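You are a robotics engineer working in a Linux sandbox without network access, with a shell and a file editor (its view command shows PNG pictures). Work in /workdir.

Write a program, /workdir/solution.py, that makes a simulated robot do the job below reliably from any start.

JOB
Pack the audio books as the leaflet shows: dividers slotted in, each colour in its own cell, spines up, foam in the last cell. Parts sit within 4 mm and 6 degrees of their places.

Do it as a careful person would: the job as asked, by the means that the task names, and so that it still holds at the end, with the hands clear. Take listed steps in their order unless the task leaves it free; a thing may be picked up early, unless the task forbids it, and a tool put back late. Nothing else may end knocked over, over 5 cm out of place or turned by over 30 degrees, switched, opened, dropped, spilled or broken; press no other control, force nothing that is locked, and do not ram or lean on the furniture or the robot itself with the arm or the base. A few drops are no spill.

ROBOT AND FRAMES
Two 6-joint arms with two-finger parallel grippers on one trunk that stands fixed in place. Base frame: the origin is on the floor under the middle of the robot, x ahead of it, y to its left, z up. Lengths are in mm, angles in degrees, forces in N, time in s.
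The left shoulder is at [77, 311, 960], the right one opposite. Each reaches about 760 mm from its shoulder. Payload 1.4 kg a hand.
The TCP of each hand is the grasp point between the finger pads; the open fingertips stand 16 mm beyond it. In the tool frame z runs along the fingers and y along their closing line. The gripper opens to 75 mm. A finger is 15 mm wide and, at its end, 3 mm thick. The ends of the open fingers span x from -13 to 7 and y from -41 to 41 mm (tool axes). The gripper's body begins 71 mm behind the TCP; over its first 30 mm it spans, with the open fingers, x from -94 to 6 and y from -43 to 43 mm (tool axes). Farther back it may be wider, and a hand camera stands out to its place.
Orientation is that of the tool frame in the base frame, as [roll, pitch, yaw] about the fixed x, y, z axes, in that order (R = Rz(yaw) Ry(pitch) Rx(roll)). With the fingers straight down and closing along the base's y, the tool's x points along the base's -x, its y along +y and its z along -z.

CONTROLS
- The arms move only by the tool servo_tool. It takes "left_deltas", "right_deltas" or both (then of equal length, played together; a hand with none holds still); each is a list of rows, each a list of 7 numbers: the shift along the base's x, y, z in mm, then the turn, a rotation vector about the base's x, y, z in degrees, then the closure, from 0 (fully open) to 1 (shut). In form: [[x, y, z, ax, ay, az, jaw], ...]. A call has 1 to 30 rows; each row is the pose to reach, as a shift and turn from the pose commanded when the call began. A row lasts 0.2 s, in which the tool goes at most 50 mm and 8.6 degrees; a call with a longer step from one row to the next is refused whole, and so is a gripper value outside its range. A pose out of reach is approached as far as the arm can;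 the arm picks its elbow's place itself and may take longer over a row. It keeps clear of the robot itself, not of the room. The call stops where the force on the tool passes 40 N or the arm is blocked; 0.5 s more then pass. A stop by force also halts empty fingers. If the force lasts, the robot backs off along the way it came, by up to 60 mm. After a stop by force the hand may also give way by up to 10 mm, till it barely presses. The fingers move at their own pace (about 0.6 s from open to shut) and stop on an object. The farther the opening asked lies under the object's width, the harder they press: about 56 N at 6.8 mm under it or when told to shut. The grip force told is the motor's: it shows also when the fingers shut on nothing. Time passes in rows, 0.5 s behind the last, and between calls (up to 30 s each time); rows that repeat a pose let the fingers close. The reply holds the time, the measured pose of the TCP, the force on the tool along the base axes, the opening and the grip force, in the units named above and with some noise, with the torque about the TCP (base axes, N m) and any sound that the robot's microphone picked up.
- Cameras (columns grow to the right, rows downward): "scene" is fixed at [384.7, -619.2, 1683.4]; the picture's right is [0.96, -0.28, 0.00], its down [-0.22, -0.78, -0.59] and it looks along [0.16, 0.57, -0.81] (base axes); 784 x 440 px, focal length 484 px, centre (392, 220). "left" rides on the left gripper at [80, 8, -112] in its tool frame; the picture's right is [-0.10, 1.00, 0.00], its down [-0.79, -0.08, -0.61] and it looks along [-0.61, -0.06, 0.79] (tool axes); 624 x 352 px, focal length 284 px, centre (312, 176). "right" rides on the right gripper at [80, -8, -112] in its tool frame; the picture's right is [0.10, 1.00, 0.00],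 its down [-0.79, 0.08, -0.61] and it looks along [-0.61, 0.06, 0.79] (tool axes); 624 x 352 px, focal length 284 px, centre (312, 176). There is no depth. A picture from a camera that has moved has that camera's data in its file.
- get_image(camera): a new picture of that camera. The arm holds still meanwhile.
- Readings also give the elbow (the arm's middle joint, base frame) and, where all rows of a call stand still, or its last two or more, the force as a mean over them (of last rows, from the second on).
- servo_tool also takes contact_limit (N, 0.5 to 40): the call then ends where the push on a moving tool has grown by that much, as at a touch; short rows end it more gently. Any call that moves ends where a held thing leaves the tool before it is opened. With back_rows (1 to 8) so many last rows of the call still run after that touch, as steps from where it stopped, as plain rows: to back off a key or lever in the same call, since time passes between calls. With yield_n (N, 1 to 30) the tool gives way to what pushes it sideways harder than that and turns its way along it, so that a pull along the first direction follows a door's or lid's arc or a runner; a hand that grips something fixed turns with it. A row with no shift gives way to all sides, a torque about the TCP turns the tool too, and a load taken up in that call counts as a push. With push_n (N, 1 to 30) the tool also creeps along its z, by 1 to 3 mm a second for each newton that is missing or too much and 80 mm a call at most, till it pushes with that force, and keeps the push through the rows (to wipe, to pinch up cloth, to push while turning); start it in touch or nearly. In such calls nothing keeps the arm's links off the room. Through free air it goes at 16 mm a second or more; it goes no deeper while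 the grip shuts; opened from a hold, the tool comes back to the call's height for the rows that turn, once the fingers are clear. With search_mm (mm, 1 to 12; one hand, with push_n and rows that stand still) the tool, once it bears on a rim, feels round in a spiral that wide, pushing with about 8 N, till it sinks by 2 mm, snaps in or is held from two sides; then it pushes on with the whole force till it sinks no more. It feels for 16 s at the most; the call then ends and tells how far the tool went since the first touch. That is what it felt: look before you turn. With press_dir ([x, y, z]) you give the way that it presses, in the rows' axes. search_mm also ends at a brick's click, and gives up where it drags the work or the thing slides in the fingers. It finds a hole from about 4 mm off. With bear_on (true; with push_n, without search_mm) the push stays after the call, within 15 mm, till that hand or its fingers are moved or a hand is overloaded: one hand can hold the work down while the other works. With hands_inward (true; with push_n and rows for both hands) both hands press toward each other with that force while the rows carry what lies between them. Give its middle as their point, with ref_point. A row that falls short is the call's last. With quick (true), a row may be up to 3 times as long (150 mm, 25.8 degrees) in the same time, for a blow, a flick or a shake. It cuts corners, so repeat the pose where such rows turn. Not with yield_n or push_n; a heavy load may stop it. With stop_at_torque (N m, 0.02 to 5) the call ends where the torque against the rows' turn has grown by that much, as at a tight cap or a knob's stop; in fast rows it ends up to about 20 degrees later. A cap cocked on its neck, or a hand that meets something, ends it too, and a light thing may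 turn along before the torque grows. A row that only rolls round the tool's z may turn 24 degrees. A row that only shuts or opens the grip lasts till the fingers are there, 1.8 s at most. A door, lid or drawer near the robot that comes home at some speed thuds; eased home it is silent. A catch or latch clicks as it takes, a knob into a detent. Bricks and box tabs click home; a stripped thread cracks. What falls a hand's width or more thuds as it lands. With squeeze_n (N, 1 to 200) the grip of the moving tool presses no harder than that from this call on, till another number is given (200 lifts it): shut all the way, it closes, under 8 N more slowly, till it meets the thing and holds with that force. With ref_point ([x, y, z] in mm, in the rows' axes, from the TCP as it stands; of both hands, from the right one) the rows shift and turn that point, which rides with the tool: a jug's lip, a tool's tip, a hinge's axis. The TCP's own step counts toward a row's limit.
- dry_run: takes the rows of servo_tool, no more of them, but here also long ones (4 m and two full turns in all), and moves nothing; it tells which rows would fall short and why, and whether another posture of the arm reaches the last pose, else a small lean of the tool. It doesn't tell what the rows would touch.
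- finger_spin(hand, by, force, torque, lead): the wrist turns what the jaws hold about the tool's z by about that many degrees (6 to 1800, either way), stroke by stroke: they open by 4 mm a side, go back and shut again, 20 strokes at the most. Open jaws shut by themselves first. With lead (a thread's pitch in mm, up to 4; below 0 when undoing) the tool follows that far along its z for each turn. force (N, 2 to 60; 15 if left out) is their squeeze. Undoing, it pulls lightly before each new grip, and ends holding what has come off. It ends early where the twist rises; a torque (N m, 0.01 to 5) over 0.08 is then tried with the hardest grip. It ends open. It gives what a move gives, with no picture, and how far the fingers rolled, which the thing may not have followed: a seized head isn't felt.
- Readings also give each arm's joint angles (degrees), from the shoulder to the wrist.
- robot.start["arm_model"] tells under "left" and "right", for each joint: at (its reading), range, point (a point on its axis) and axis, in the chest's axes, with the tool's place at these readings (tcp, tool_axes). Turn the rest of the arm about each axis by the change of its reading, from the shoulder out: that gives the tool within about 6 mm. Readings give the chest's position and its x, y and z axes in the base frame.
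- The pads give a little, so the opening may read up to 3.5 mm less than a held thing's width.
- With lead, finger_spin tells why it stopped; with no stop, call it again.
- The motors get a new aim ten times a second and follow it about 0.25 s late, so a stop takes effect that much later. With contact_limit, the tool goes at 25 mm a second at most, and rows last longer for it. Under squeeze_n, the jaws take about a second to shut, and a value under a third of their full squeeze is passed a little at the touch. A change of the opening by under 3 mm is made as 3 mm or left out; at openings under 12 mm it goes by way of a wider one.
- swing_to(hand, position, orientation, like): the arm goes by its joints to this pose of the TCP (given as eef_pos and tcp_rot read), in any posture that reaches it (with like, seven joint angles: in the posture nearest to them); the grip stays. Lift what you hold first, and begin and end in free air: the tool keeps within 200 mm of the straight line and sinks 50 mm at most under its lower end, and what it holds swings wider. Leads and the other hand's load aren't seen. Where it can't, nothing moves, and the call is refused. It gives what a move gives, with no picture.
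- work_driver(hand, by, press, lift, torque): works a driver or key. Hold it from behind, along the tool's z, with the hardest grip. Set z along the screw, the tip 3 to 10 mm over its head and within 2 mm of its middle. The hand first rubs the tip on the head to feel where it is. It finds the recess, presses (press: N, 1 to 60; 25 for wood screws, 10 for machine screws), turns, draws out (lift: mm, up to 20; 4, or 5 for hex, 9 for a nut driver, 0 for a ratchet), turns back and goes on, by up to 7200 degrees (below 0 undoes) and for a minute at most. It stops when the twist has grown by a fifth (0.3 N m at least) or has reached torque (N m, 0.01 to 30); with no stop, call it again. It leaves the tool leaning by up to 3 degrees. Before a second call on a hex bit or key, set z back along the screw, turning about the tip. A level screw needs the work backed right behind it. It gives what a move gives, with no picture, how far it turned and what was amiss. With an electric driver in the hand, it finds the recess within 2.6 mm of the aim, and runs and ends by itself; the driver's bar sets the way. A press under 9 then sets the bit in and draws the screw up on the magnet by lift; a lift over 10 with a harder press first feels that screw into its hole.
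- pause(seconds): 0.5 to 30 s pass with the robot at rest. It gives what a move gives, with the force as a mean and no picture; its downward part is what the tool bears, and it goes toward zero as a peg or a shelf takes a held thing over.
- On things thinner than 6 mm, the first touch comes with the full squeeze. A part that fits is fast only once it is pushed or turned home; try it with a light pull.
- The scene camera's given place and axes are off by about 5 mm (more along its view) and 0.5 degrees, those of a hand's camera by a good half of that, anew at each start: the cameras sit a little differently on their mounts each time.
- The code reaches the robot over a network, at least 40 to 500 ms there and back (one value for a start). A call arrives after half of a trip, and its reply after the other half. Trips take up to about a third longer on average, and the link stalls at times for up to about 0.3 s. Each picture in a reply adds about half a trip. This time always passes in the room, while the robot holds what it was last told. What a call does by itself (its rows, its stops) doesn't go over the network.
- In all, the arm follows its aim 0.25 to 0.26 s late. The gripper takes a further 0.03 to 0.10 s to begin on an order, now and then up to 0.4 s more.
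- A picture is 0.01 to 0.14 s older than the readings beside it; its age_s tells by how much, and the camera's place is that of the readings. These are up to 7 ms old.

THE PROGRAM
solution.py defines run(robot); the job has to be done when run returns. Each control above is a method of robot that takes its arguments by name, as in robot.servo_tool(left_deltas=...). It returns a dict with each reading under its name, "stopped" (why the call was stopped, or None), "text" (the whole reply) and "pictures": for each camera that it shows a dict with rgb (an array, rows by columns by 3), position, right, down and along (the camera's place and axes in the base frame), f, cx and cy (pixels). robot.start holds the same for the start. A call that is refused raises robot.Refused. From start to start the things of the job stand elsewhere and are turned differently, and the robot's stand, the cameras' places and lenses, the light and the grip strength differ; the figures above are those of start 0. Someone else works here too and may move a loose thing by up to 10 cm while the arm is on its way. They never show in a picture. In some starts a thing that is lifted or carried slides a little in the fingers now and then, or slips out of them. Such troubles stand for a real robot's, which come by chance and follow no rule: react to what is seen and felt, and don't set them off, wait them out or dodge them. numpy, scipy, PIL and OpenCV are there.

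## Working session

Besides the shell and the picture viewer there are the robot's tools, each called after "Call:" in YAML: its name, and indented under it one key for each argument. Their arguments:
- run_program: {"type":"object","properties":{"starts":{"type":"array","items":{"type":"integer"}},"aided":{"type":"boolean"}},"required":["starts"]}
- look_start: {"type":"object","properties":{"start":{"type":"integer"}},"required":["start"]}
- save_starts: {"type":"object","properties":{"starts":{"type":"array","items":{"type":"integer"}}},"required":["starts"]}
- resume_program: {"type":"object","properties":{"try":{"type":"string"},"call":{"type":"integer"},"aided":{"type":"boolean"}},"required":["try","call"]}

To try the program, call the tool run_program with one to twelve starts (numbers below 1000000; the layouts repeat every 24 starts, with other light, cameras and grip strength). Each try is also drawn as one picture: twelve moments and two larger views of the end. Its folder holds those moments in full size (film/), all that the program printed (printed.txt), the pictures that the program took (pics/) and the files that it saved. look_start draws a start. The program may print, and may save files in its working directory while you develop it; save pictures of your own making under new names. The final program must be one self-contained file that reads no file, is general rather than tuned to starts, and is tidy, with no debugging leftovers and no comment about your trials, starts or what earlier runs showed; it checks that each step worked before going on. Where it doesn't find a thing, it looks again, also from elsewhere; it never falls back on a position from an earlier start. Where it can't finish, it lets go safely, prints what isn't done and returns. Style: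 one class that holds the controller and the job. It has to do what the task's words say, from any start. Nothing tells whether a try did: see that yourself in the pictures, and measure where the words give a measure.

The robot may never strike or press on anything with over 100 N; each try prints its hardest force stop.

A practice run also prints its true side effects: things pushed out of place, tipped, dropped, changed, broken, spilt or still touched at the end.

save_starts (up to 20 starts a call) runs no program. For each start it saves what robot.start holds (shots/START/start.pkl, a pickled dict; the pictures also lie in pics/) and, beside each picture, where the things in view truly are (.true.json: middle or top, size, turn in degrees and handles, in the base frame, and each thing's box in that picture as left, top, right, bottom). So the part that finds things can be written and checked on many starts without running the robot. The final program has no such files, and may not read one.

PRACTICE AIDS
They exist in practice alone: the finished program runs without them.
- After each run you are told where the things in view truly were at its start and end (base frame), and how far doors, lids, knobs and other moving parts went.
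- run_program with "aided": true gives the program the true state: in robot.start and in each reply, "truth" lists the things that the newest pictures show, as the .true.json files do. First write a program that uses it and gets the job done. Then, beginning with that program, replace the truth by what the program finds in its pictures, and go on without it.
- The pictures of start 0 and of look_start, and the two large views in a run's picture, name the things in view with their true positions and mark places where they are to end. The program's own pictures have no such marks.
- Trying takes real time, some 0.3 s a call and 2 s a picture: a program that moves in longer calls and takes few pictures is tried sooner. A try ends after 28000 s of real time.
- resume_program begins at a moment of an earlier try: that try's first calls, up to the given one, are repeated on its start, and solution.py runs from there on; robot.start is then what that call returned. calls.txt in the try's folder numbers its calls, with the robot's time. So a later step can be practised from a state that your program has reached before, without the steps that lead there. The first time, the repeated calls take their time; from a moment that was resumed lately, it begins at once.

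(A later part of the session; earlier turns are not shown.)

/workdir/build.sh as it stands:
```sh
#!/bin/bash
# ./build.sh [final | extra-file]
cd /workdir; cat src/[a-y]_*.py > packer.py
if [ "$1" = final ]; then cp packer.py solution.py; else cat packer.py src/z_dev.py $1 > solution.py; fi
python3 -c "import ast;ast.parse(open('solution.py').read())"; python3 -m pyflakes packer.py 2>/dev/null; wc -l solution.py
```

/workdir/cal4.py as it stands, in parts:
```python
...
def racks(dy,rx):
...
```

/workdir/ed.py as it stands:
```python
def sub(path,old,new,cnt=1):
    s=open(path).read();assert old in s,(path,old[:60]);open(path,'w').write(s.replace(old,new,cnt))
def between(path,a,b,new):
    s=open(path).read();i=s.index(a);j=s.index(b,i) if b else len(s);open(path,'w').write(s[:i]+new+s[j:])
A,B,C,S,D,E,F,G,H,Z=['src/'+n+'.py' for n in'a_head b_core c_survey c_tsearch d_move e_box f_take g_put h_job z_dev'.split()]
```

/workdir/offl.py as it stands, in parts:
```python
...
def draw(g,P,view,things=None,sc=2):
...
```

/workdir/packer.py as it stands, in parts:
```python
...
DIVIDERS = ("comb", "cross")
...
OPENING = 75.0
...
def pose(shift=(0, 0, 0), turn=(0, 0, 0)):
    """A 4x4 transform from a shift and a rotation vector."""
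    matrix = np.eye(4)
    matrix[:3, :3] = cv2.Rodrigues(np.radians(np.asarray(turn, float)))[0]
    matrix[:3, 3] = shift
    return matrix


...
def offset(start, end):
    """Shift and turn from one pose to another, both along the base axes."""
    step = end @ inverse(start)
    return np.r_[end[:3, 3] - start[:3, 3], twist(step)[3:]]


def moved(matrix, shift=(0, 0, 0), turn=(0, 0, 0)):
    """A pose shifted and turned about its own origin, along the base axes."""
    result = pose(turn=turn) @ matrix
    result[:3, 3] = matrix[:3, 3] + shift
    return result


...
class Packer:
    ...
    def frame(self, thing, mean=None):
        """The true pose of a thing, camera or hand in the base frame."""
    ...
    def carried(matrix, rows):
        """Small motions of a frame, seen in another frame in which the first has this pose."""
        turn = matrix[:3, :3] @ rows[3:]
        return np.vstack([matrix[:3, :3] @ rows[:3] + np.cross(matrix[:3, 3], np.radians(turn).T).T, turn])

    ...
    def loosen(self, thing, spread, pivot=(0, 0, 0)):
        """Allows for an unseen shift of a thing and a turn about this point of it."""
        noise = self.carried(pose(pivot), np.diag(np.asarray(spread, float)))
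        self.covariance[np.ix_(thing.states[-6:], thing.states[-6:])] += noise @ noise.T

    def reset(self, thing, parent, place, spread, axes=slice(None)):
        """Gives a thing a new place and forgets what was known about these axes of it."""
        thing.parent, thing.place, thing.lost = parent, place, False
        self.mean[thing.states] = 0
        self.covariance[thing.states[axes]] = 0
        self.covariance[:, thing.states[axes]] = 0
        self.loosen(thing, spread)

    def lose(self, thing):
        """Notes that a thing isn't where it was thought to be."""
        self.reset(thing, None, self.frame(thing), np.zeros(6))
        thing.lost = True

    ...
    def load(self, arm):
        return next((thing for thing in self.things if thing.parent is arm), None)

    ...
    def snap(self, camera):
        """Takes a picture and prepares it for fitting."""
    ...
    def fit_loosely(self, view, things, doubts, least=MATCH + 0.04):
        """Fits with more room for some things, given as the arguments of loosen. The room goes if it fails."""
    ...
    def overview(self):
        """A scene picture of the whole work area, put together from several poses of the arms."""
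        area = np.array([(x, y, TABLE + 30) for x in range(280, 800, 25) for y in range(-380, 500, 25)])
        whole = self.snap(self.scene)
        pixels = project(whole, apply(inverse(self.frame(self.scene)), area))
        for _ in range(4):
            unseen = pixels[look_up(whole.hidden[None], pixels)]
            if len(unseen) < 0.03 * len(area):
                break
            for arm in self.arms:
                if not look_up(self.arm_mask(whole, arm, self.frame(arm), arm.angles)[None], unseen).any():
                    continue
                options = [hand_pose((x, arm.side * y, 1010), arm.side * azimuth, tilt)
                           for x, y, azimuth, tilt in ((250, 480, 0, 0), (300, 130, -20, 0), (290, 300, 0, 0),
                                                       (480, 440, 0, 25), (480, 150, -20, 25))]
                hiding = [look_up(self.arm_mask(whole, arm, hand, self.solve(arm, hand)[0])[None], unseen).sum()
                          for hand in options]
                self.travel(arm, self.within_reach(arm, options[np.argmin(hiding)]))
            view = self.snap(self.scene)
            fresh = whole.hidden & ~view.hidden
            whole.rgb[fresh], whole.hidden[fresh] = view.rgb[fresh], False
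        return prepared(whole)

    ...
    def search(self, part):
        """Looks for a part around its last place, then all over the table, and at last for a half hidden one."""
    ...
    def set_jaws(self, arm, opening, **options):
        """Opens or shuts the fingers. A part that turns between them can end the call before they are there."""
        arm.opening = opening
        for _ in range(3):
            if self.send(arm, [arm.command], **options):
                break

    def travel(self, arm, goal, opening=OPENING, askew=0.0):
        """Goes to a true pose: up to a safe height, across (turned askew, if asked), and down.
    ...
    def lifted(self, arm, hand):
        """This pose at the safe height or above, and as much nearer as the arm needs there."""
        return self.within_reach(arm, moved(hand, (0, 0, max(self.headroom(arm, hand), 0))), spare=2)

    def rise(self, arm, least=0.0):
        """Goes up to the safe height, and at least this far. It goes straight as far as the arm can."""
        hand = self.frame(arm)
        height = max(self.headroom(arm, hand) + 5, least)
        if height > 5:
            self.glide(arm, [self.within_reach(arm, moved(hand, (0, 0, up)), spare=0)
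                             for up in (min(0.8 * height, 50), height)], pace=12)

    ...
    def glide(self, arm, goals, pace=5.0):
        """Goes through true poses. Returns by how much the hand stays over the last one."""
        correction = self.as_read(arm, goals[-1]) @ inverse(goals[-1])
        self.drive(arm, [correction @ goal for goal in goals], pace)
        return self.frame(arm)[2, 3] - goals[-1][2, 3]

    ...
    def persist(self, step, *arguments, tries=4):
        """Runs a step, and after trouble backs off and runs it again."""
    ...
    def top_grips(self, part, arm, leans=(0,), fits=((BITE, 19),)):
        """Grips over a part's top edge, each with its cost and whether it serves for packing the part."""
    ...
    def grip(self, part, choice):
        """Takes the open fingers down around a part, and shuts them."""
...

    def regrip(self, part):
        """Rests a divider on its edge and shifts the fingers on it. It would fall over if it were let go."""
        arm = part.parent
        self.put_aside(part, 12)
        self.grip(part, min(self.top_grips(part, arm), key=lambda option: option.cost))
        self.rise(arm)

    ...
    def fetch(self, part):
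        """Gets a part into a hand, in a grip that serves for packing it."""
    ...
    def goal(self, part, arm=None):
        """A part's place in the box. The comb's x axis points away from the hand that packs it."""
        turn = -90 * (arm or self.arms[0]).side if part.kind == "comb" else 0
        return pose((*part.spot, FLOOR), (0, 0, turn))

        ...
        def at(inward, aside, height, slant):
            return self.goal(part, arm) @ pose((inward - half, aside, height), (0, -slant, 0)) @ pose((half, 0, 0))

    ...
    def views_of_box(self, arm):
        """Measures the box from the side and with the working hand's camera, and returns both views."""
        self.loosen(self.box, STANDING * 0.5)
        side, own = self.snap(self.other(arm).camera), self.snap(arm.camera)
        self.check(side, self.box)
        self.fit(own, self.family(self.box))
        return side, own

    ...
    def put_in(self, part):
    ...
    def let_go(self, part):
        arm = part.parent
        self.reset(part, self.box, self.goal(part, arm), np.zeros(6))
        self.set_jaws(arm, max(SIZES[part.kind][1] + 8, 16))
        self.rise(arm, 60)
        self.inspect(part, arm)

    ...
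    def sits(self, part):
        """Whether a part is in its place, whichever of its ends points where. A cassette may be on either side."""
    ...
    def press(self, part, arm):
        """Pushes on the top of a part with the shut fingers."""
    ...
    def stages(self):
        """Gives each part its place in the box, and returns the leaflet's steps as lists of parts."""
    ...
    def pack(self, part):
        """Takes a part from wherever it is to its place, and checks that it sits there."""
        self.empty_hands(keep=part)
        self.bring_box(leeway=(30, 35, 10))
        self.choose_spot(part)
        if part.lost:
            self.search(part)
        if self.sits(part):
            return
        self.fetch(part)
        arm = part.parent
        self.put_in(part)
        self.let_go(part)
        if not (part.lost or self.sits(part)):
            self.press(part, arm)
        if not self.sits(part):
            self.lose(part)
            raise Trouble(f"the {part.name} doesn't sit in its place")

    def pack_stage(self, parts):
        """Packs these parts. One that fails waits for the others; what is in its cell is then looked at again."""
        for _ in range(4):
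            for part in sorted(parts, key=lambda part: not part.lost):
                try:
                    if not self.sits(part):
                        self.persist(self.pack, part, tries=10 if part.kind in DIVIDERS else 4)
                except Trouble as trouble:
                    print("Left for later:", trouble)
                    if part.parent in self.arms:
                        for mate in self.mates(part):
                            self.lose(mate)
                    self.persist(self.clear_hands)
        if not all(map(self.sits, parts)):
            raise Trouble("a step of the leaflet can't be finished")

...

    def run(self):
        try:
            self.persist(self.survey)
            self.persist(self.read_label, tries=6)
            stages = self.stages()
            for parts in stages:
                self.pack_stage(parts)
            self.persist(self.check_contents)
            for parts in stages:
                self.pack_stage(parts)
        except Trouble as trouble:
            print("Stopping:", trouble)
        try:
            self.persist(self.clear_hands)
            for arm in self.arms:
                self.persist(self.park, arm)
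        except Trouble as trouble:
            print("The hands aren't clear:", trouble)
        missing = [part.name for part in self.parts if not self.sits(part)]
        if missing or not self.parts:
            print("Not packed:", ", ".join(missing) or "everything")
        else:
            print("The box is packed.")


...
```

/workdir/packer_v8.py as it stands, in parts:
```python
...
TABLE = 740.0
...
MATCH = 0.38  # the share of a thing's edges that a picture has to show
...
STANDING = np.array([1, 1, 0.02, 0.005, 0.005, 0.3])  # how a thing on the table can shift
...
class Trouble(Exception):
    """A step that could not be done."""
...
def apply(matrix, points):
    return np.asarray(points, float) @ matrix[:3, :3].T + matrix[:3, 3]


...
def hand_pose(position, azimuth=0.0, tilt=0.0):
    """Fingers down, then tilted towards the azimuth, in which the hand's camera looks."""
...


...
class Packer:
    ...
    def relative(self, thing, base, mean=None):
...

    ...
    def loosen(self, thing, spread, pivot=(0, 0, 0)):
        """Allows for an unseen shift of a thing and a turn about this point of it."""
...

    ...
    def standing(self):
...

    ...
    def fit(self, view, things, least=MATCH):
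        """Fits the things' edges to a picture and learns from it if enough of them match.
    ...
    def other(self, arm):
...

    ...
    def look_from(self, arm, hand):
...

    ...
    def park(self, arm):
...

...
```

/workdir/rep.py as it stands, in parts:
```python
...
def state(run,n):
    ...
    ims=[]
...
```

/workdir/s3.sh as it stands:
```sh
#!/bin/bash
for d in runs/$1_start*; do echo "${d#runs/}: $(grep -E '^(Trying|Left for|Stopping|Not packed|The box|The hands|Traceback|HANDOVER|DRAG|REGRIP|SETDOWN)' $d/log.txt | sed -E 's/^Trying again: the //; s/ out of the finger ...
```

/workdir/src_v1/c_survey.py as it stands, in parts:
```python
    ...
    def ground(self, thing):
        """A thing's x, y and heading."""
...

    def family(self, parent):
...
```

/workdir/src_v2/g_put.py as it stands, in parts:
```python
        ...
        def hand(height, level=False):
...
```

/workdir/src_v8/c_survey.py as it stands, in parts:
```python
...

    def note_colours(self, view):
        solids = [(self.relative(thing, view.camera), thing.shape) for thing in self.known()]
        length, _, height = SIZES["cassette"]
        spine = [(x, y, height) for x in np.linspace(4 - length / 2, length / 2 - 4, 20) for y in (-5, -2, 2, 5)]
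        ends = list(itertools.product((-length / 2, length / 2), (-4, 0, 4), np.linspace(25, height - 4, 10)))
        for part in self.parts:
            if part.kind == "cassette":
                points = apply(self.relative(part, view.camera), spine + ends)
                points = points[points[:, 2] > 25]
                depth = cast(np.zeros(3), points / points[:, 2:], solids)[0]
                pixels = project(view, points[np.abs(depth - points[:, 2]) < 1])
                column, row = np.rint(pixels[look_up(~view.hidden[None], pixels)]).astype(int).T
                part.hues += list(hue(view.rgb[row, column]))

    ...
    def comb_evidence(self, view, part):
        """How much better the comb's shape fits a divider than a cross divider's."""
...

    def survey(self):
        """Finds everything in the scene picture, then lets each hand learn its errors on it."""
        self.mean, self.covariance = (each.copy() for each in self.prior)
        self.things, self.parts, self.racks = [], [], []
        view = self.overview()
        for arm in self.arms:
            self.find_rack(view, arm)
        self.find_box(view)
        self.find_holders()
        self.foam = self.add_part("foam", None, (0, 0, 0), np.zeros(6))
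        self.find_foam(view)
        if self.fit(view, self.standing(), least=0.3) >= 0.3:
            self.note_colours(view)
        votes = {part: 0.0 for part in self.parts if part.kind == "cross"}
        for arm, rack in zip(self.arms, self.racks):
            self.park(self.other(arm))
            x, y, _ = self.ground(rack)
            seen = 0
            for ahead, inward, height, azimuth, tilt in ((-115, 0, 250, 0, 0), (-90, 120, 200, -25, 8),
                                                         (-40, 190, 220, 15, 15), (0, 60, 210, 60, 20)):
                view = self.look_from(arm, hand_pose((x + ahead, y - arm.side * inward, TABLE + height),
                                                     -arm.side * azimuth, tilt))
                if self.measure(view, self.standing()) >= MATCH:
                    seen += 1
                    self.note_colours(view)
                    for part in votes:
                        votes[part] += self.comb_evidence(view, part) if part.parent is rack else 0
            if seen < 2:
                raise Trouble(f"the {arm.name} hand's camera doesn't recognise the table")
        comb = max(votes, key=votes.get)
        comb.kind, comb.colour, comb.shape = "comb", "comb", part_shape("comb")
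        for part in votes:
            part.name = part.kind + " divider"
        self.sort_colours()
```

```bash
cd /workdir && ls -d runs/03[89]_start* runs/04[0-7]_start* | while read d; do [ -f $d/fit001.pkl ] && echo $d; done > devruns.txt; wc -l devruns.txt; (PK=packer_v8.py xargs -a devruns.txt -P2 -n 6 python3 t51.py > surv_old.txt 2>&1 &) ; PYTHONPATH=. python3 - <<'E'
from ed import *
between(C,'''        if self.fit(view, self.standing(), least=0.3) >= 0.3:''','''        comb = max(votes, key=votes.get)''','''        if self.fit(view, self.standing(), least=0.3) >= 0.3:
            self.note_colours(view, self.parts)
        # The scene picture is coarse and the arms hide parts of it, so the hands' pictures may overrule it.
        for thing in self.standing():
            if thing.parent is None:
                self.loosen(thing, STANDING * 8)
        votes = {}
        for arm, rack in zip(self.arms, self.racks):
            votes.update(self.study_rack(arm, rack))
''')
sub(C,'''    def survey(self):''','''    def study_rack(self, arm, rack):
        """Lets a hand look at its rack and the box from several postures. Returns each divider's comb evidence."""
        self.park(self.other(arm))
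        x, y, _ = self.ground(rack)
        votes, seen = {part: 0.0 for part in self.family(rack) if part.kind == "cross"}, 0
        for ahead, inward, height, azimuth, tilt in ((-115, 0, 250, 0, 0), (-90, 120, 200, -25, 8),
                                                     (-40, 190, 220, 15, 15), (0, 60, 210, 60, 20)):
            view = self.look_from(arm, hand_pose((x + ahead, y - arm.side * inward, TABLE + height),
                                                 -arm.side * azimuth, tilt))
            if self.fit(view, self.family(rack)) >= MATCH:
                seen += 1
                self.note_colours(view, self.family(rack))
                for part in votes:
                    votes[part] += self.comb_evidence(view, part)
            self.fit(view, [self.box])
            if self.foam.parent is None and not self.foam.lost:
                self.fit(view, [self.foam])
        if seen < 2:
            raise Trouble(f"the {arm.name} hand's camera doesn't recognise the {rack.name}")
        return votes

    def survey(self):''')
sub(C,'def note_colours(self, view):','def note_colours(self, view, things):')
sub(C,'''        for part in self.parts:
            if part.kind == "cassette":
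                points = apply(self.relative(part, view.camera), spine + ends)''','''        for part in things:
            if part.kind == "cassette":
                points = apply(self.relative(part, view.camera), spine + ends)''')
E
./build.sh; sed -n '/def study_rack/,/self.sort_colours()/p' src/c_survey.py | tail -32; python3 t51.py runs/047_start499
```

```text
81 devruns.txt
2279 solution.py
            self.fit(view, [self.box])
            if self.foam.parent is None and not self.foam.lost:
                self.fit(view, [self.foam])
        if seen < 2:
            raise Trouble(f"the {arm.name} hand's camera doesn't recognise the {rack.name}")
        return votes

    def survey(self):
        """Finds everything in the scene picture, then lets each hand learn its errors on it."""
        self.mean, self.covariance = (each.copy() for each in self.prior)
        self.things, self.parts, self.racks = [], [], []
        view = self.overview()
        for arm in self.arms:
            self.find_rack(view, arm)
        self.find_box(view)
        self.find_holders()
        self.foam = self.add_part("foam", None, (0, 0, 0), np.zeros(6))
        self.find_foam(view)
        if self.fit(view, self.standing(), least=0.3) >= 0.3:
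            self.note_colours(view, self.parts)
        # The scene picture is coarse and the arms hide parts of it, so the hands' pictures may overrule it.
        for thing in self.standing():
            if thing.parent is None:
                self.loosen(thing, STANDING * 8)
        votes = {}
        for arm, rack in zip(self.arms, self.racks):
            votes.update(self.study_rack(arm, rack))
        comb = max(votes, key=votes.get)
        comb.kind, comb.colour, comb.shape = "comb", "comb", part_shape("comb")
        for part in votes:
            part.name = part.kind + " divider"
        self.sort_colours()
s:left x22=0.68 [ 2.74  2.09 -0.38  2.65 -4.3   4.16] [ 443.71 -228.09    4.13]
l:left x10=0.48 [ 3.91  2.99 -0.91  2.53 -4.71  4.16] [ 443.86 -228.56    4.17]
l:boxx1=0.56 [ 0.53  4.31 -0.41  2.61 -4.46  4.42] [ 443.88 -228.25    4.18]
l:foamx1=nan [ 0.53  4.31 -0.41  2.61 -4.46  4.42] [ 443.88 -228.25    4.18]
l:left x10=0.46 [ 0.52  4.17 -0.41  4.06 -5.24  4.62] [ 443.85 -227.98    4.16]
l:boxx1=0.53 [ 1.18  3.74 -0.4   1.27 -4.62  4.13] [ 443.8  -227.96    4.19]
l:foamx1=0.46 [ 1.19  3.75 -0.4   1.91 -4.07  3.99] [ 444.06 -227.89    4.18]
l:left x10=0.44 [ 1.16  3.74 -0.41  4.53 -4.42  4.23] [ 443.23 -227.96    4.15]
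l:boxx1=0.53 [ 1.01  3.63 -0.41  2.59 -4.37  3.95] [ 443.33 -227.69    4.18]
l:foamx1=0.28 [ 1.01  3.63 -0.41  2.59 -4.37  3.95] [ 443.33 -227.69    4.18]
l:left x10=0.59 [ 1.02  3.61 -0.41  2.11 -4.38  3.91] [ 443.48 -227.61    4.19]
l:boxx1=0.45 [ 1.12  3.48 -0.43  2.83 -4.79  4.06] [ 443.7  -227.46    4.18]
l:foamx1=0.39 [ 1.14  3.44 -0.43  1.24 -6.52  3.99] [ 445.34 -228.59    4.2 ]
r:rightx10=0.63 [ 1.15  3.45 -0.43 -2.35 -0.62  1.46] [ 441.28 -222.12    1.66]
r:boxx1=0.70 [ 1.14  3.46 -0.43 -0.42  0.47 -0.28] [ 443.57 -221.72    0.09]
r:foamx1=0.31 [ 1.14  3.46 -0.43 -0.42  0.47 -0.28] [ 443.57 -221.72    0.09]
r:rightx10=0.65 [ 1.16  3.45 -0.43 -0.72  0.56 -0.3 ] [ 442.35 -220.54   -0.09]
r:boxx1=0.65 [ 1.19  3.43 -0.43  0.07  0.63 -0.22] [ 446.95 -218.48    0.34]
r:foamx1=nan [ 1.19  3.43 -0.43  0.07  0.63 -0.22] [ 446.95 -218.48    0.34]
r:rightx10=0.72 [ 1.21  3.44 -0.43 -0.09  0.54 -0.21] [ 445.2  -217.17    0.26]
r:boxx1=0.67 [ 1.21  3.44 -0.43 -0.34  0.35 -0.24] [ 445.26 -217.99    0.34]
r:foamx1=0.45 [ 1.18  3.44 -0.43 -0.34  0.36 -0.24] [ 445.15 -218.05    0.35]
r:rightx10=0.69 [ 1.18  3.44 -0.43 -0.32  0.37 -0.25] [ 445.17 -218.47    0.36]
r:boxx1=0.60 [ 1.15  3.46 -0.43 -0.41  0.28 -0.24] [ 443.71 -219.49    0.19]
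r:foamx1=0.23 [ 1.15  3.46 -0.43 -0.41  0.28 -0.24] [ 443.71 -219.49    0.19]
047_start499 [ 1.2  3.5 -0.4 -0.4  0.3 -0.2] ppwgybrccorgbowyccf foam 0.23 [542. 231. -53.]
```

```bash
cd /workdir && cat > t52.py <<'E'
import glob,re,numpy as np,sys
from scipy.spatial.transform import Rotation as R
for f in sorted(glob.glob('runs/04[0-7]_start*/log.txt')+glob.glob('runs/03[4-9]_start*/log.txt')):
    part=None;out=[];fits=[]
    for l in open(f):
        if l.startswith(('GRIP','HANDOVER','REGRIP')) and 'at=' in l:
            part=l.split()[1];at=np.array(re.search(r'at=\[(.*?)\]',l)[1].split(),float);tilt=float(re.search(r'tilt=(\S+)',l)[1]);prev=np.r_[at[[0,2]],tilt]
        m=re.match(r'\s+fit (\d+) view (\d+) (\w+) (cross|comb)x1 m=(\S+)',l)
        if m: fits.append(f'{m[1]}{m[3][0]}={m[5]}')
        if l.startswith('   seen') and part in('cross','comb'):
            h=np.array(re.search(r'in hand \[(.*?)\]',l)[1].split(),float);M=R.from_rotvec(h[3:],degrees=True).as_matrix()
            cur=np.r_[h[[0,2]],np.degrees(np.arcsin(M[0,2]))]
            if np.abs(cur-prev).max()>6: out.append(f'{part} {np.round(cur-prev,0)} {" ".join(fits[-5:])}')
            prev=cur
        if l.startswith(('   seen','GRIP','INSPECT')): fits=[]
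    for o in out[:4]: print(f[5:-8],o)
E
python3 t52.py; diff <(sed -n '/def watch/,/def put_in/p' runs/044_start458/solution.py) <(sed -n '/def watch/,/def put_in/p' packer.py)
```

```text
034_start251 cross [-2.  5.  8.] 95r=0.76 96l=0.37 97l=0.59
038_start383 comb [-0.  3.  7.] 53l=0.74 54r=0.77
039_start393 cross [-1.  2.  8.] 75l=nan 76l=nan 77r=0.26 78r=0.58
039_start393 cross [-0.  8.  4.] 100r=0.63 101l=0.32 102l=0.51
040_start420 comb [-1. -6. -0.] 50l=nan 51l=nan 52r=0.75
040_start422 cross [13. -3. -0.] 72l=0.30 73l=0.58 74r=0.51
042_start441 cross [-4. -6. -1.] 102r=nan 103r=nan 104l=0.72
043_start450 comb [-1.  6. 11.] 48l=0.60 49r=0.26 50r=0.84
043_start452 comb [ 1. -1.  6.] 48l=0.80 49r=0.60
044_start459 cross [-3.  2. 13.] 96r=0.60 97l=0.32 98l=0.63
044_start460 cross [-2.  4.  6.] 72l=nan 73l=nan 74r=0.52
044_start460 cross [-7. -1.  2.] 99r=0.74 100l=0.61
044_start464 cross [-3.  8.  4.] 95r=0.68 96l=0.31 97l=0.53
045_start481 cross [-3.  8.  9.] 71r=0.27 72r=0.69 73l=0.80
045_start490 cross [-3.  2. 11.] 117l=0.42 118l=0.63 119r=0.79
047_start499 cross [ 1.  8. -5.] 160l=0.48 161r=0.00 162r=0.61
047_start499 cross [ 3.  9. -4.] 256l=0.58 257r=0.00 258r=0.63
047_start499 cross [ 2. -8.  2.] 261l=0.45 262r=nan
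2,3c2,4
<         """Measures the box and the part in the hand, with the hand's own camera and from the side."""
<         for view in self.views_of_box(part.parent)[::-1]:
---
>         """Measures the box and the part in the hand. The view that shows more of the part is used first."""
>         side, own = self.views_of_box(part.parent)
>         for view in (side, own) if part.kind == "cross" else (own, side):
14c15,19
<         return match if match >= MATCH else self.fit_loosely(view, [part], [(part, 8 * play, hand[:3, 3])])
---
>         if match < MATCH:
>             match = self.fit_loosely(view, [part], [(part, 8 * play, hand[:3, 3])])
>         if match < MATCH + 0.04 and view.camera.parent is not part.parent:
>             match = self.fit_loosely(view, [part], [(part, 18 * play, hand[:3, 3])], least=0.5)
>         return match
```

```bash
cd /workdir && for r in 046_start494 046_start499; do echo == $r; cat runs/$r/printed.txt | uniq -c | cut -c1-110 | head -40; done; cat surv_old.txt | wc -l
```

```text
== 046_start494
      2 Trying again: the cross divider caught on the rim
      2 Trying again: the far end of the cross divider doesn't go in
      1 Trying again: the cross divider caught on the rim
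      1 Trying again: the far end of the cross divider doesn't go in
      1 Trying again: the cross divider caught on the rim
      1 Trying again: the far end of the cross divider doesn't go in
      1 Trying again: the cross divider caught on the rim
      1 Left for later: the far end of the cross divider doesn't go in
      1 Trying again: the left rack isn't where it was
      2 Trying again: the left hand can't go where it should
      1 Stopping: the left hand can't go where it should
      3 Trying again: the left hand can't go where it should
      1 The hands aren't clear: the left hand can't go where it should
      1 Not packed: purple cassette, purple cassette, white cassette, green cassette, yellow cassette, blue ca
== 046_start499
      1 Trying again: the box isn't where it was
      1 Trying again: the comb divider doesn't go down
      1 Trying again: the right rack isn't where it was
      3 Trying again: the cross divider caught on the rim
      6 Trying again: the far end of the cross divider doesn't go in
      1 Left for later: the right rack isn't where it was
      9 Trying again: the far end of the cross divider doesn't go in
      1 Left for later: the far end of the cross divider doesn't go in
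      9 Trying again: the far end of the cross divider doesn't go in
      1 Left for later: the far end of the cross divider doesn't go in
      1 Trying again: the fingers missed the cross divider
      8 Trying again: the far end of the cross divider doesn't go in
      1 Left for later: the far end of the cross divider doesn't go in
      1 Trying again: the cross divider is stuck in the right rack
      1 Trying again: the cross divider slipped out of the fingers
      1 Trying again: the right hand doesn't get to its place
      1 Trying again: the things around the cross divider aren't where they were
      1 Trying again: the fingers missed the cross divider
      1 Trying again: the cross divider slipped out of the fingers
      1 Trying again: the right rack isn't where it was
      1 Trying again: the cross divider isn't where it was
      1 Trying again: the right rack isn't where it was
      1 Left for later: the cross divider isn't where it was
      1 Trying again: the right rack isn't where it was
      1 Trying again: the cross divider isn't where it was
      1 Trying again: the right rack isn't where it was
      1 Trying again: the cross divider isn't where it was
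      1 Trying again: the right hand doesn't get to its place
      1 Trying again: the fingers missed the cross divider
      1 Trying again: the cross divider isn't where it was
      2 Trying again: the right hand ran into something
      1 Left for later: the right hand ran into something
      2 Trying again: the fingers missed the cross divider
      1 Trying again: the right rack isn't where it was
      1 Trying again: the box isn't where it was
      1 Trying again: the cross divider isn't where it was
      1 Trying again: the cross divider has slid between the fingers
      1 Trying again: the right rack isn't where it was
      1 Trying again: the far end of the cross divider doesn't go in
      1 Trying again: there is no room to set the cross divider down
12
```

```bash
cd /workdir && PYTHONPATH=. python3 - <<'E'
from ed import *
sub(B,'''        """Allows for an unseen shift of a thing and a turn about this point of it."""
        noise = self.carried(pose(pivot), np.diag(np.asarray(spread, float)))
        self.covariance[np.ix_(thing.states[-6:], thing.states[-6:])] += noise @ noise.T
''','''        """Allows for an unseen shift of a thing and a turn about this point of it, or for all of an arm's errors."""
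        states, noise = thing.states[-len(spread):], np.diag(np.asarray(spread, float))
        noise[-6:] = self.carried(pose(pivot), noise[-6:])
        self.covariance[np.ix_(states, states)] += noise @ noise.T
''')
sub(G,'''        """Measures the box from the side and with the working hand's camera, and returns both views."""
''','''        """Measures the box from the side and with the working hand's camera, and returns both views.

        If the second doesn't agree, the arm's errors may have been learned on a wrongly placed rack.
        """
''')
sub(G,'''        self.fit(own, self.family(self.box))
''','''        if self.fit(own, self.family(self.box)) < MATCH:
            doubts = [(arm, 0.7 * self.ARM_SPREAD)] + [(rack, STANDING * 8) for rack in self.racks]
            self.fit_loosely(own, self.family(self.box), doubts, least=0.5)
''')
sub(G,'''[(part, 18 * play, hand[:3, 3])], least=0.5)''','''[(part, np.repeat((6, 18), 3) * play, hand[:3, 3])], least=0.5)''')
E
./build.sh; cat > t53.py <<'E'
import os
os.environ['OMP_NUM_THREADS']=os.environ['OPENBLAS_NUM_THREADS']='1'
from rep import *
import re
cv2.setNumThreads(1)
for d in sys.argv[1:]:
    last=None;part='';out=[];cnt=0
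    for l in open(d+'/log.txt'):
        if l.startswith('GRIP'): part=l.split()[1]
        m=re.match(r'\s+fit (\d+) view (\d+) (\w+) boxx(\d+) m=(\S+)',l)
        if m:
            n,v,c,k,x=int(m[1]),int(m[2]),m[3],int(m[4]),float(m[5])
            if last and last[1]==v-1 and last[0]==n-1 and last[2]!=c and part and x<MATCH and cnt<4:
                cnt+=1;P,view,things,a,kw=state(d,n);arm=view.camera.parent;before=P.relative(arm,P.box)
                mm=P.fit_loosely(view,things,[(arm,0.7*P.ARM_SPREAD)]+[(r,STANDING*8) for r in P.racks],least=0.5)
                out.append(f'{part[:3]}{n}:{x}>{mm:.2f}'+(np.array2string(offset(before,P.relative(arm,P.box)),precision=1) if mm>=.5 else ''))
            last=n,v,c
    if out: print(d[5:],' '.join(out),flush=True)
E
sleep 200; wc -l surv_old.txt
```

```text
2285 solution.py
51 surv_old.txt
```

```bash
cd /workdir && PYTHONPATH=. python3 - <<'E'
from ed import *
between(H,'''        if self.sits(part):
            return
        self.fetch(part)''','''    def pack_stage''','''        if not self.sits(part):
            self.fetch(part)
            arm = part.parent
            self.put_in(part)
            self.let_go(part)
            if not (part.lost or self.sits(part)):
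                self.press(part, arm)
        if not self.sits(part):
            self.lose(part)
            raise Trouble(f"the {part.name} doesn't sit in its place")
        if part.kind in DIVIDERS:
            # The grooves place a seated divider more exactly than the pictures do.
            self.reset(part, self.box, self.goal(part), (0.6, 0.5, 0.3, 0.8, 0.1, 0.2))

''')
sub(H,'''                    self.persist(self.clear_hands)
        if not all''','''                    self.free_hands()
        if not all''')
sub(H,'''    def run(self):''','''    def free_hands(self):
        """Takes the hands clear and sets down what they hold: where there is no better place, on the box."""
        try:
            self.persist(self.clear_hands)
        except Trouble as trouble:
            print("Letting go on the box:", trouble)
            for arm in filter(self.load, self.arms):
                self.persist(self.unload, arm)

    def run(self):''')
sub(H,'''            self.persist(self.check_contents)
            for parts in stages:
''','''            self.persist(self.check_contents)
            for parts in stages[2:]:
''')
sub(H,'''            self.persist(self.clear_hands)
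            for arm in self.arms:
                self.persist(self.park, arm)''','''            self.free_hands()
            for arm in self.arms:
                self.persist(self.park, arm)''')
sub(F,'''    def regrip(self, part):''','''    def unload(self, arm):
        """Lowers a held part over the box till it rests on something, and lets it go there."""
        part, hand = self.load(arm), self.frame(arm)
        self.park(self.other(arm))
        way = (self.frame(self.box) - self.frame(part))[:3, 3] * (1, 1, 0)
        self.travel(arm, self.lifted(arm, moved(hand, way)))
        hand = self.frame(arm)
        for depth in np.arange(10, hand[2, 3] - TABLE, 10):
            if self.glide(arm, [moved(hand, (0, 0, -depth))]) > 8:
                break
        self.lose(part)
        self.set_jaws(arm, min(arm.width + 20, OPENING))
        self.rise(arm, 60)

    def regrip(self, part):''')
sub(F,'''        self.grip(part, min(self.top_grips(part, arm), key=lambda option: option.cost))
''','''        choice = min(self.top_grips(part, arm), key=lambda option: option.cost)
        choice.source = self.frame(part)
        self.grip(part, choice)
''')
sub(C,'''        whole = self.snap(self.scene)
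        pixels''','''        for arm in self.arms:
            if arm.side * self.frame(arm)[1, 3] < 120:
                self.park(arm)
        whole = self.snap(self.scene)
        pixels''')
E
./build.sh; python3 lint.py packer.py; sleep 100; wc -l surv_old.txt
```

```text
2315 solution.py
unused top []
unused methods Record ['__init__']
unused methods Trouble []
unused methods Postponed []
unused methods Packer ['__init__']
attrs never read []
long [] triple blank 0 double in class 0
71 surv_old.txt
```

```bash
cd /workdir && sleep 45; wc -l surv_old.txt; cp packer.py packer_n1.py; PK=packer_n1.py timeout 530 xargs -a devruns.txt -P2 -n 6 python3 t51.py > surv_new.txt 2>&1; wc -l surv_new.txt
```

```text
80 surv_old.txt
81 surv_new.txt
```

```bash
cd /workdir && cat > t54.py <<'E'
import re,sys,numpy as np
def rd(f):
    o={}
    for l in open(f):
        m=re.match(r'(\S+) \[(.*?)\] (.*)',l)
        if m: o[m[1]]=(np.array(m[2].split(),float),m[3])
    return o
A,B=rd(sys.argv[1]),rd(sys.argv[2])
K=[k for k in A if k in B];print(len(K))
for X in(A,B):
    E=np.abs(np.array([X[k][0] for k in K]));print(np.isnan(E[:,0]).sum(),*(np.nanpercentile(E,p,axis=0).round(1) for p in(50,90,100)))
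for k in sorted(K):
    a,b=A[k],B[k]
    if max(np.abs(a[0]/(4,4,.8,4,4,.8)).max(),np.abs(b[0]/(4,4,.8,4,4,.8)).max())>1 or a[1][:19]!=b[1][:19] or abs(float(a[1].split()[2])-float(b[1].split()[2]))>.25: print(k,a[0],a[1][19:],'|',b[0],b[1][19*(a[1][:19]==b[1][:19]):])
E
python3 t54.py surv_old.txt surv_new.txt; grep -c skipped surv_new.txt
```

```text
81
0 [1.2 1.3 0.2 1.3 0.8 0.2] [2.4 2.6 0.4 2.5 1.9 0.4] [39.1 39.4  4.3  4.  18.6  2.2]
0 [1.1 0.9 0.2 0.8 0.6 0.2] [2.6 2.2 0.4 2.  1.7 0.4] [ 3.5 37.2  0.7  2.6  5.2  0.6]
039_start390 [-0.1  0.9 -0.1 -1.9 -0.8 -0.2]  foam 0.78 [461. 229.  -6.] | [-0.2  0.3 -0.1 -2.  -0.2 -0.2]  foam 0.40 [456. 227.  -5.]
039_start397 [  0.9 -39.4  -0.2  -2.5  18.6  -0.5]  foam nan [570. 285.   0.] | [  3.1 -37.2  -0.2   0.1  -0.5  -0.3]  foam 0.18 [569. 293.  -6.]
040_start420 [ 0.2  2.6 -0.3 -0.4 -3.8  2.2]  foam 0.62 [637. 288. -38.] | [-0.2  1.7 -0.2 -1.3 -1.2 -0.1]  foam 0.73 [634. 297. -37.]
040_start428 [-2.6 -0.1  0.3  0.6 -2.6  0.3]  foam 0.51 [704. 255. -87.] | [-1.9 -0.9  0.3  0.6 -4.2  0.5]  foam 0.42 [702. 250. -87.]
040_start431 [-1.3  1.4 -0.1 -0.7 -1.6 -0. ]  foam 0.68 [707. 276. -76.] | [-1.4  0.9 -0.1  1.2 -5.2  0.6]  foam 0.69 [704. 279. -75.]
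043_start444 [-0.4  1.7 -0.3 -2.8 -0.8 -0.2]  foam 0.80 [639. 282. -37.] | [-0.1  1.4 -0.3 -2.3 -0.9 -0.1]  foam 0.52 [640. 281. -38.]
043_start445 [ 2.4  0.7 -0.3 -0.2 -0.5 -0.3]  foam 0.83 [551. 268.  -0.] | [ 2.9  0.4 -0.3 -0.7 -0.5 -0.1]  foam 0.57 [553. 273.  -0.]
043_start451 [ 1.5  1.4 -0.3 -1.3 -0.1 -0.3]  foam 0.58 [535. 241. -58.] | [ 2.3  1.2 -0.3 -0.5  0.1 -0.2]  foam 0.19 [535. 239. -58.]
043_start454 [ 1.5  3.3 -0.4 -3.2  0.3 -0.4]  foam 0.88 [561. 225.  -1.] | [ 1.8  3.1 -0.3 -1.4  0.6 -0.3]  foam 0.59 [559. 221.  -0.]
047_start496 [-1.3  2.8  0.1 -1.  -0.3  0. ]  foam 0.76 [722. 263. -41.] | [-0.7  1.4  0.   0.6 -0.8  0.2]  foam 0.50 [720. 253. -42.]
047_start499 [39.1  8.3 -4.3 -1.2  0.2 -0.1]  foam 0.11 [537. 233. -52.] | [ 1.2  3.5 -0.4 -0.4  0.3 -0.2]  foam 0.23 [542. 231. -53.]
0
```

```bash
cd /workdir && python3 t51.py runs/039_start397 | cut -c1-100; head -5 runs/039_start397/log.txt; ./s3.sh 039 | grep 397;  python3 rep.py runs/039_start397 1 2 7 12
```

```text
s:left x22=0.51 [ -1.91 -60.39   0.08  -2.39  -4.72  -0.2 ] [ 504.06 -216.54   -0.05]
l:left x11=0.47 [ -0.44 -54.5   -1.37  -2.54  -4.91  -0.19] [ 503.65 -214.59   -0.11]
l:boxx1=0.69 [  2.51 -38.03  -0.24   2.41   3.74   0.19] [ 502.96 -214.91   -0.18]
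l:left x11=0.38 [  2.51 -38.03  -0.24   2.41   3.74   0.19] [ 502.96 -214.91   -0.18]
l:boxx1=0.69 [  2.78 -37.76  -0.22  -3.66   4.6   -0.54] [ 503.77 -214.82   -0.12]
l:left x11=0.28 [  2.78 -37.76  -0.22  -3.66   4.6   -0.54] [ 503.77 -214.82   -0.12]
l:boxx1=0.69 [  2.66 -37.83  -0.22  -3.53   4.5   -0.45] [ 503.94 -214.82   -0.13]
l:left x11=0.40 [  2.96 -37.85  -0.19  -4.45   4.53  -0.65] [ 503.78 -214.59   -0.1 ]
l:boxx1=0.58 [  3.43 -37.45  -0.22  -2.86   5.65  -0.71] [ 502.86 -214.83   -0.08]
r:rightx10=0.67 [  3.4  -37.39  -0.22 -11.     6.48   0.15] [ 493.31 -214.59    0.75]
r:boxx1=0.69 [  3.4  -37.21  -0.23   0.48  -0.7   -0.23] [ 498.98 -219.77    0.05]
r:rightx10=0.70 [  3.42 -37.27  -0.23   0.31  -0.54  -0.21] [ 499.24 -218.95    0.02]
r:boxx1=0.61 [  3.22 -37.25  -0.24   0.42  -0.48  -0.26] [ 498.3  -221.07   -0.26]
r:rightx10=0.75 [  3.19 -37.2   -0.24   0.26  -0.49  -0.25] [ 496.33 -220.98   -0.4 ]
r:boxx1=0.72 [  3.14 -37.17  -0.24   0.23  -0.47  -0.26] [ 496.06 -221.14   -0.43]
r:rightx10=0.65 [  3.14 -37.17  -0.24   0.22  -0.48  -0.27] [ 496.22 -221.16   -0.42]
r:boxx1=0.63 [  3.15 -37.17  -0.24   0.08  -0.48  -0.26] [ 496.05 -220.96   -0.42]
039_start397 [  3.1 -37.2  -0.2   0.1  -0.5  -0.3] bpwprgyccorgbowyccf foam 0.18 [569. 293.  -6.]
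   place rack [508. 322.] 0 0.39
   place rack [ 504. -214.] 0 0.51
   place box [630.  94.] 6 0.95
   place foam [570. 280.] 0 0.69
      fit 1 view 1 scene rackx22 m=0.51 z=3.4
039_start397: cross divider isn't where it was;2 cross divider caught on the rim;far end of the cross divider doesn't go in;cross divider caught on the rim;5 far end of the cross divider doesn't go in;Left for later: the far end of the cross divider doesn't go in;SETDOWN cross;DRAG False foam;Left for later: the foam can't be gripped where it is;left rack isn't where it was;3 SETDOWN foam;2 foam caught on the rim;SETDOWN foam;foam caught on the rim;Left for later: the far end of the foam doesn't go in;SETDOWN foam;3 foam caught on the rim;SETDOWN foam;Left for later: the foam caught on the rim;SETDOWN foam;
1 0.51
2 0.4
7 0.35
12 0.2
```

View /workdir/v/m.png

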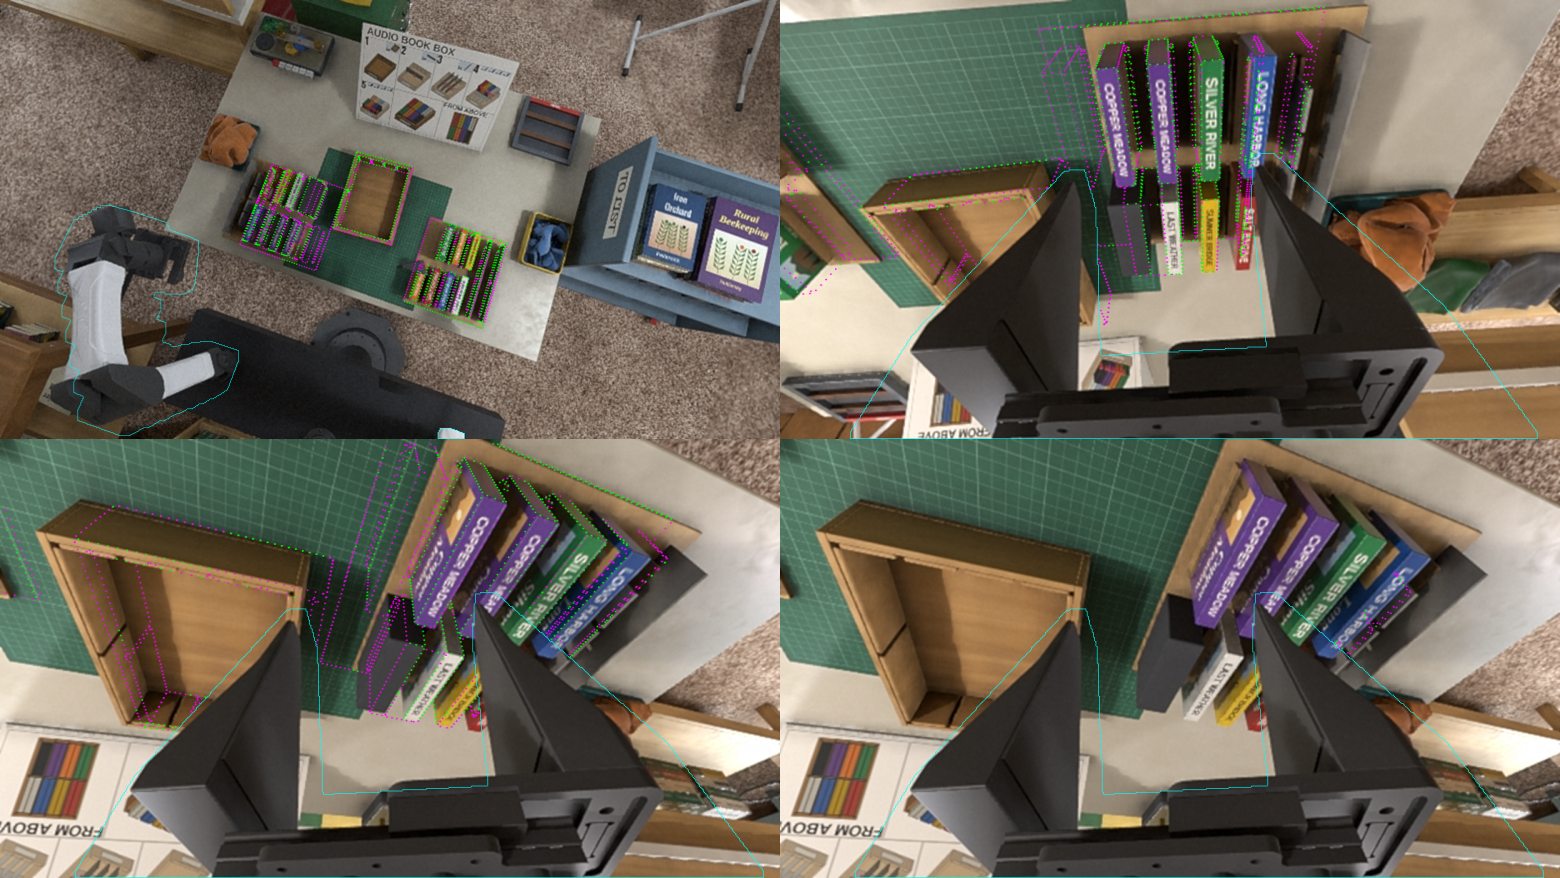

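```bash
cd /workdir && cat > t55.py <<'E'
from rep import *
P,v,things,a,k=state('runs/039_start397',1);P.fit(v,things,0.0)
im=draw(g,P,v,P.family(P.racks[0]),sc=5);raw=cv2.resize(v.rgb.astype(np.uint8)[...,::-1],None,fx=5,fy=5,interpolation=cv2.INTER_CUBIC)
s=np.s_[700:1450,1050:1750];cv2.imwrite('v/m.png',np.hstack([raw[s],im[s]]))
import json
for t in json.load(open('shots/13/pics/000_scene.true.json'))['things']: print(t['name'],t['centre'],end='; ')
print([P.ground(r) for r in P.racks],[round(t.match,2) for t in things])
E
python3 t55.py; ls runs/039_start397/pics | head -12 | tr '\n' ' '
```

```text
cassette box [621.0, 90.0, 768.0]; comb divider [495.0, 442.0, 770.0]; cross divider [495.0, 482.0, 770.0]; cross divider [495.0, -282.0, 770.0]; cross divider [495.0, -322.0, 770.0]; boxed cassette [429.0, -155.0, 781.0]; boxed cassette [561.0, 395.0, 781.0]; boxed cassette [561.0, -235.0, 781.0]; boxed cassette [561.0, 355.0, 781.0]; boxed cassette [429.0, -195.0, 781.0]; boxed cassette [429.0, 395.0, 781.0]; boxed cassette [429.0, -235.0, 781.0]; boxed cassette [561.0, 315.0, 781.0]; boxed cassette [429.0, 355.0, 781.0]; boxed cassette [561.0, -155.0, 781.0]; boxed cassette [429.0, -115.0, 781.0]; [array([503.2 , 317.79,   0.23]), array([ 504.06, -216.54,   -0.05])] [np.float64(0.37), np.float64(0.09), np.float64(0.31), np.float64(0.33), np.float64(0.52), np.float64(0.37), np.float64(0.5), np.float64(0.49), np.float64(0.54), np.float64(0.58), np.float64(0.49), np.float64(0.7), np.float64(0.83), np.float64(0.76), np.float64(0.7), np.float64(0.8), np.float64(0.64), np.float64(0.84), np.float64(0.61), np.float64(0.64), np.float64(0.51), np.float64(0.72)]
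000_left.json 000_left.png 000_right.json 000_right.png 000_scene.json 000_scene.png 001_scene.json 001_scene.png 003_scene.json 003_scene.png 007_left.json 007_left.png 
```

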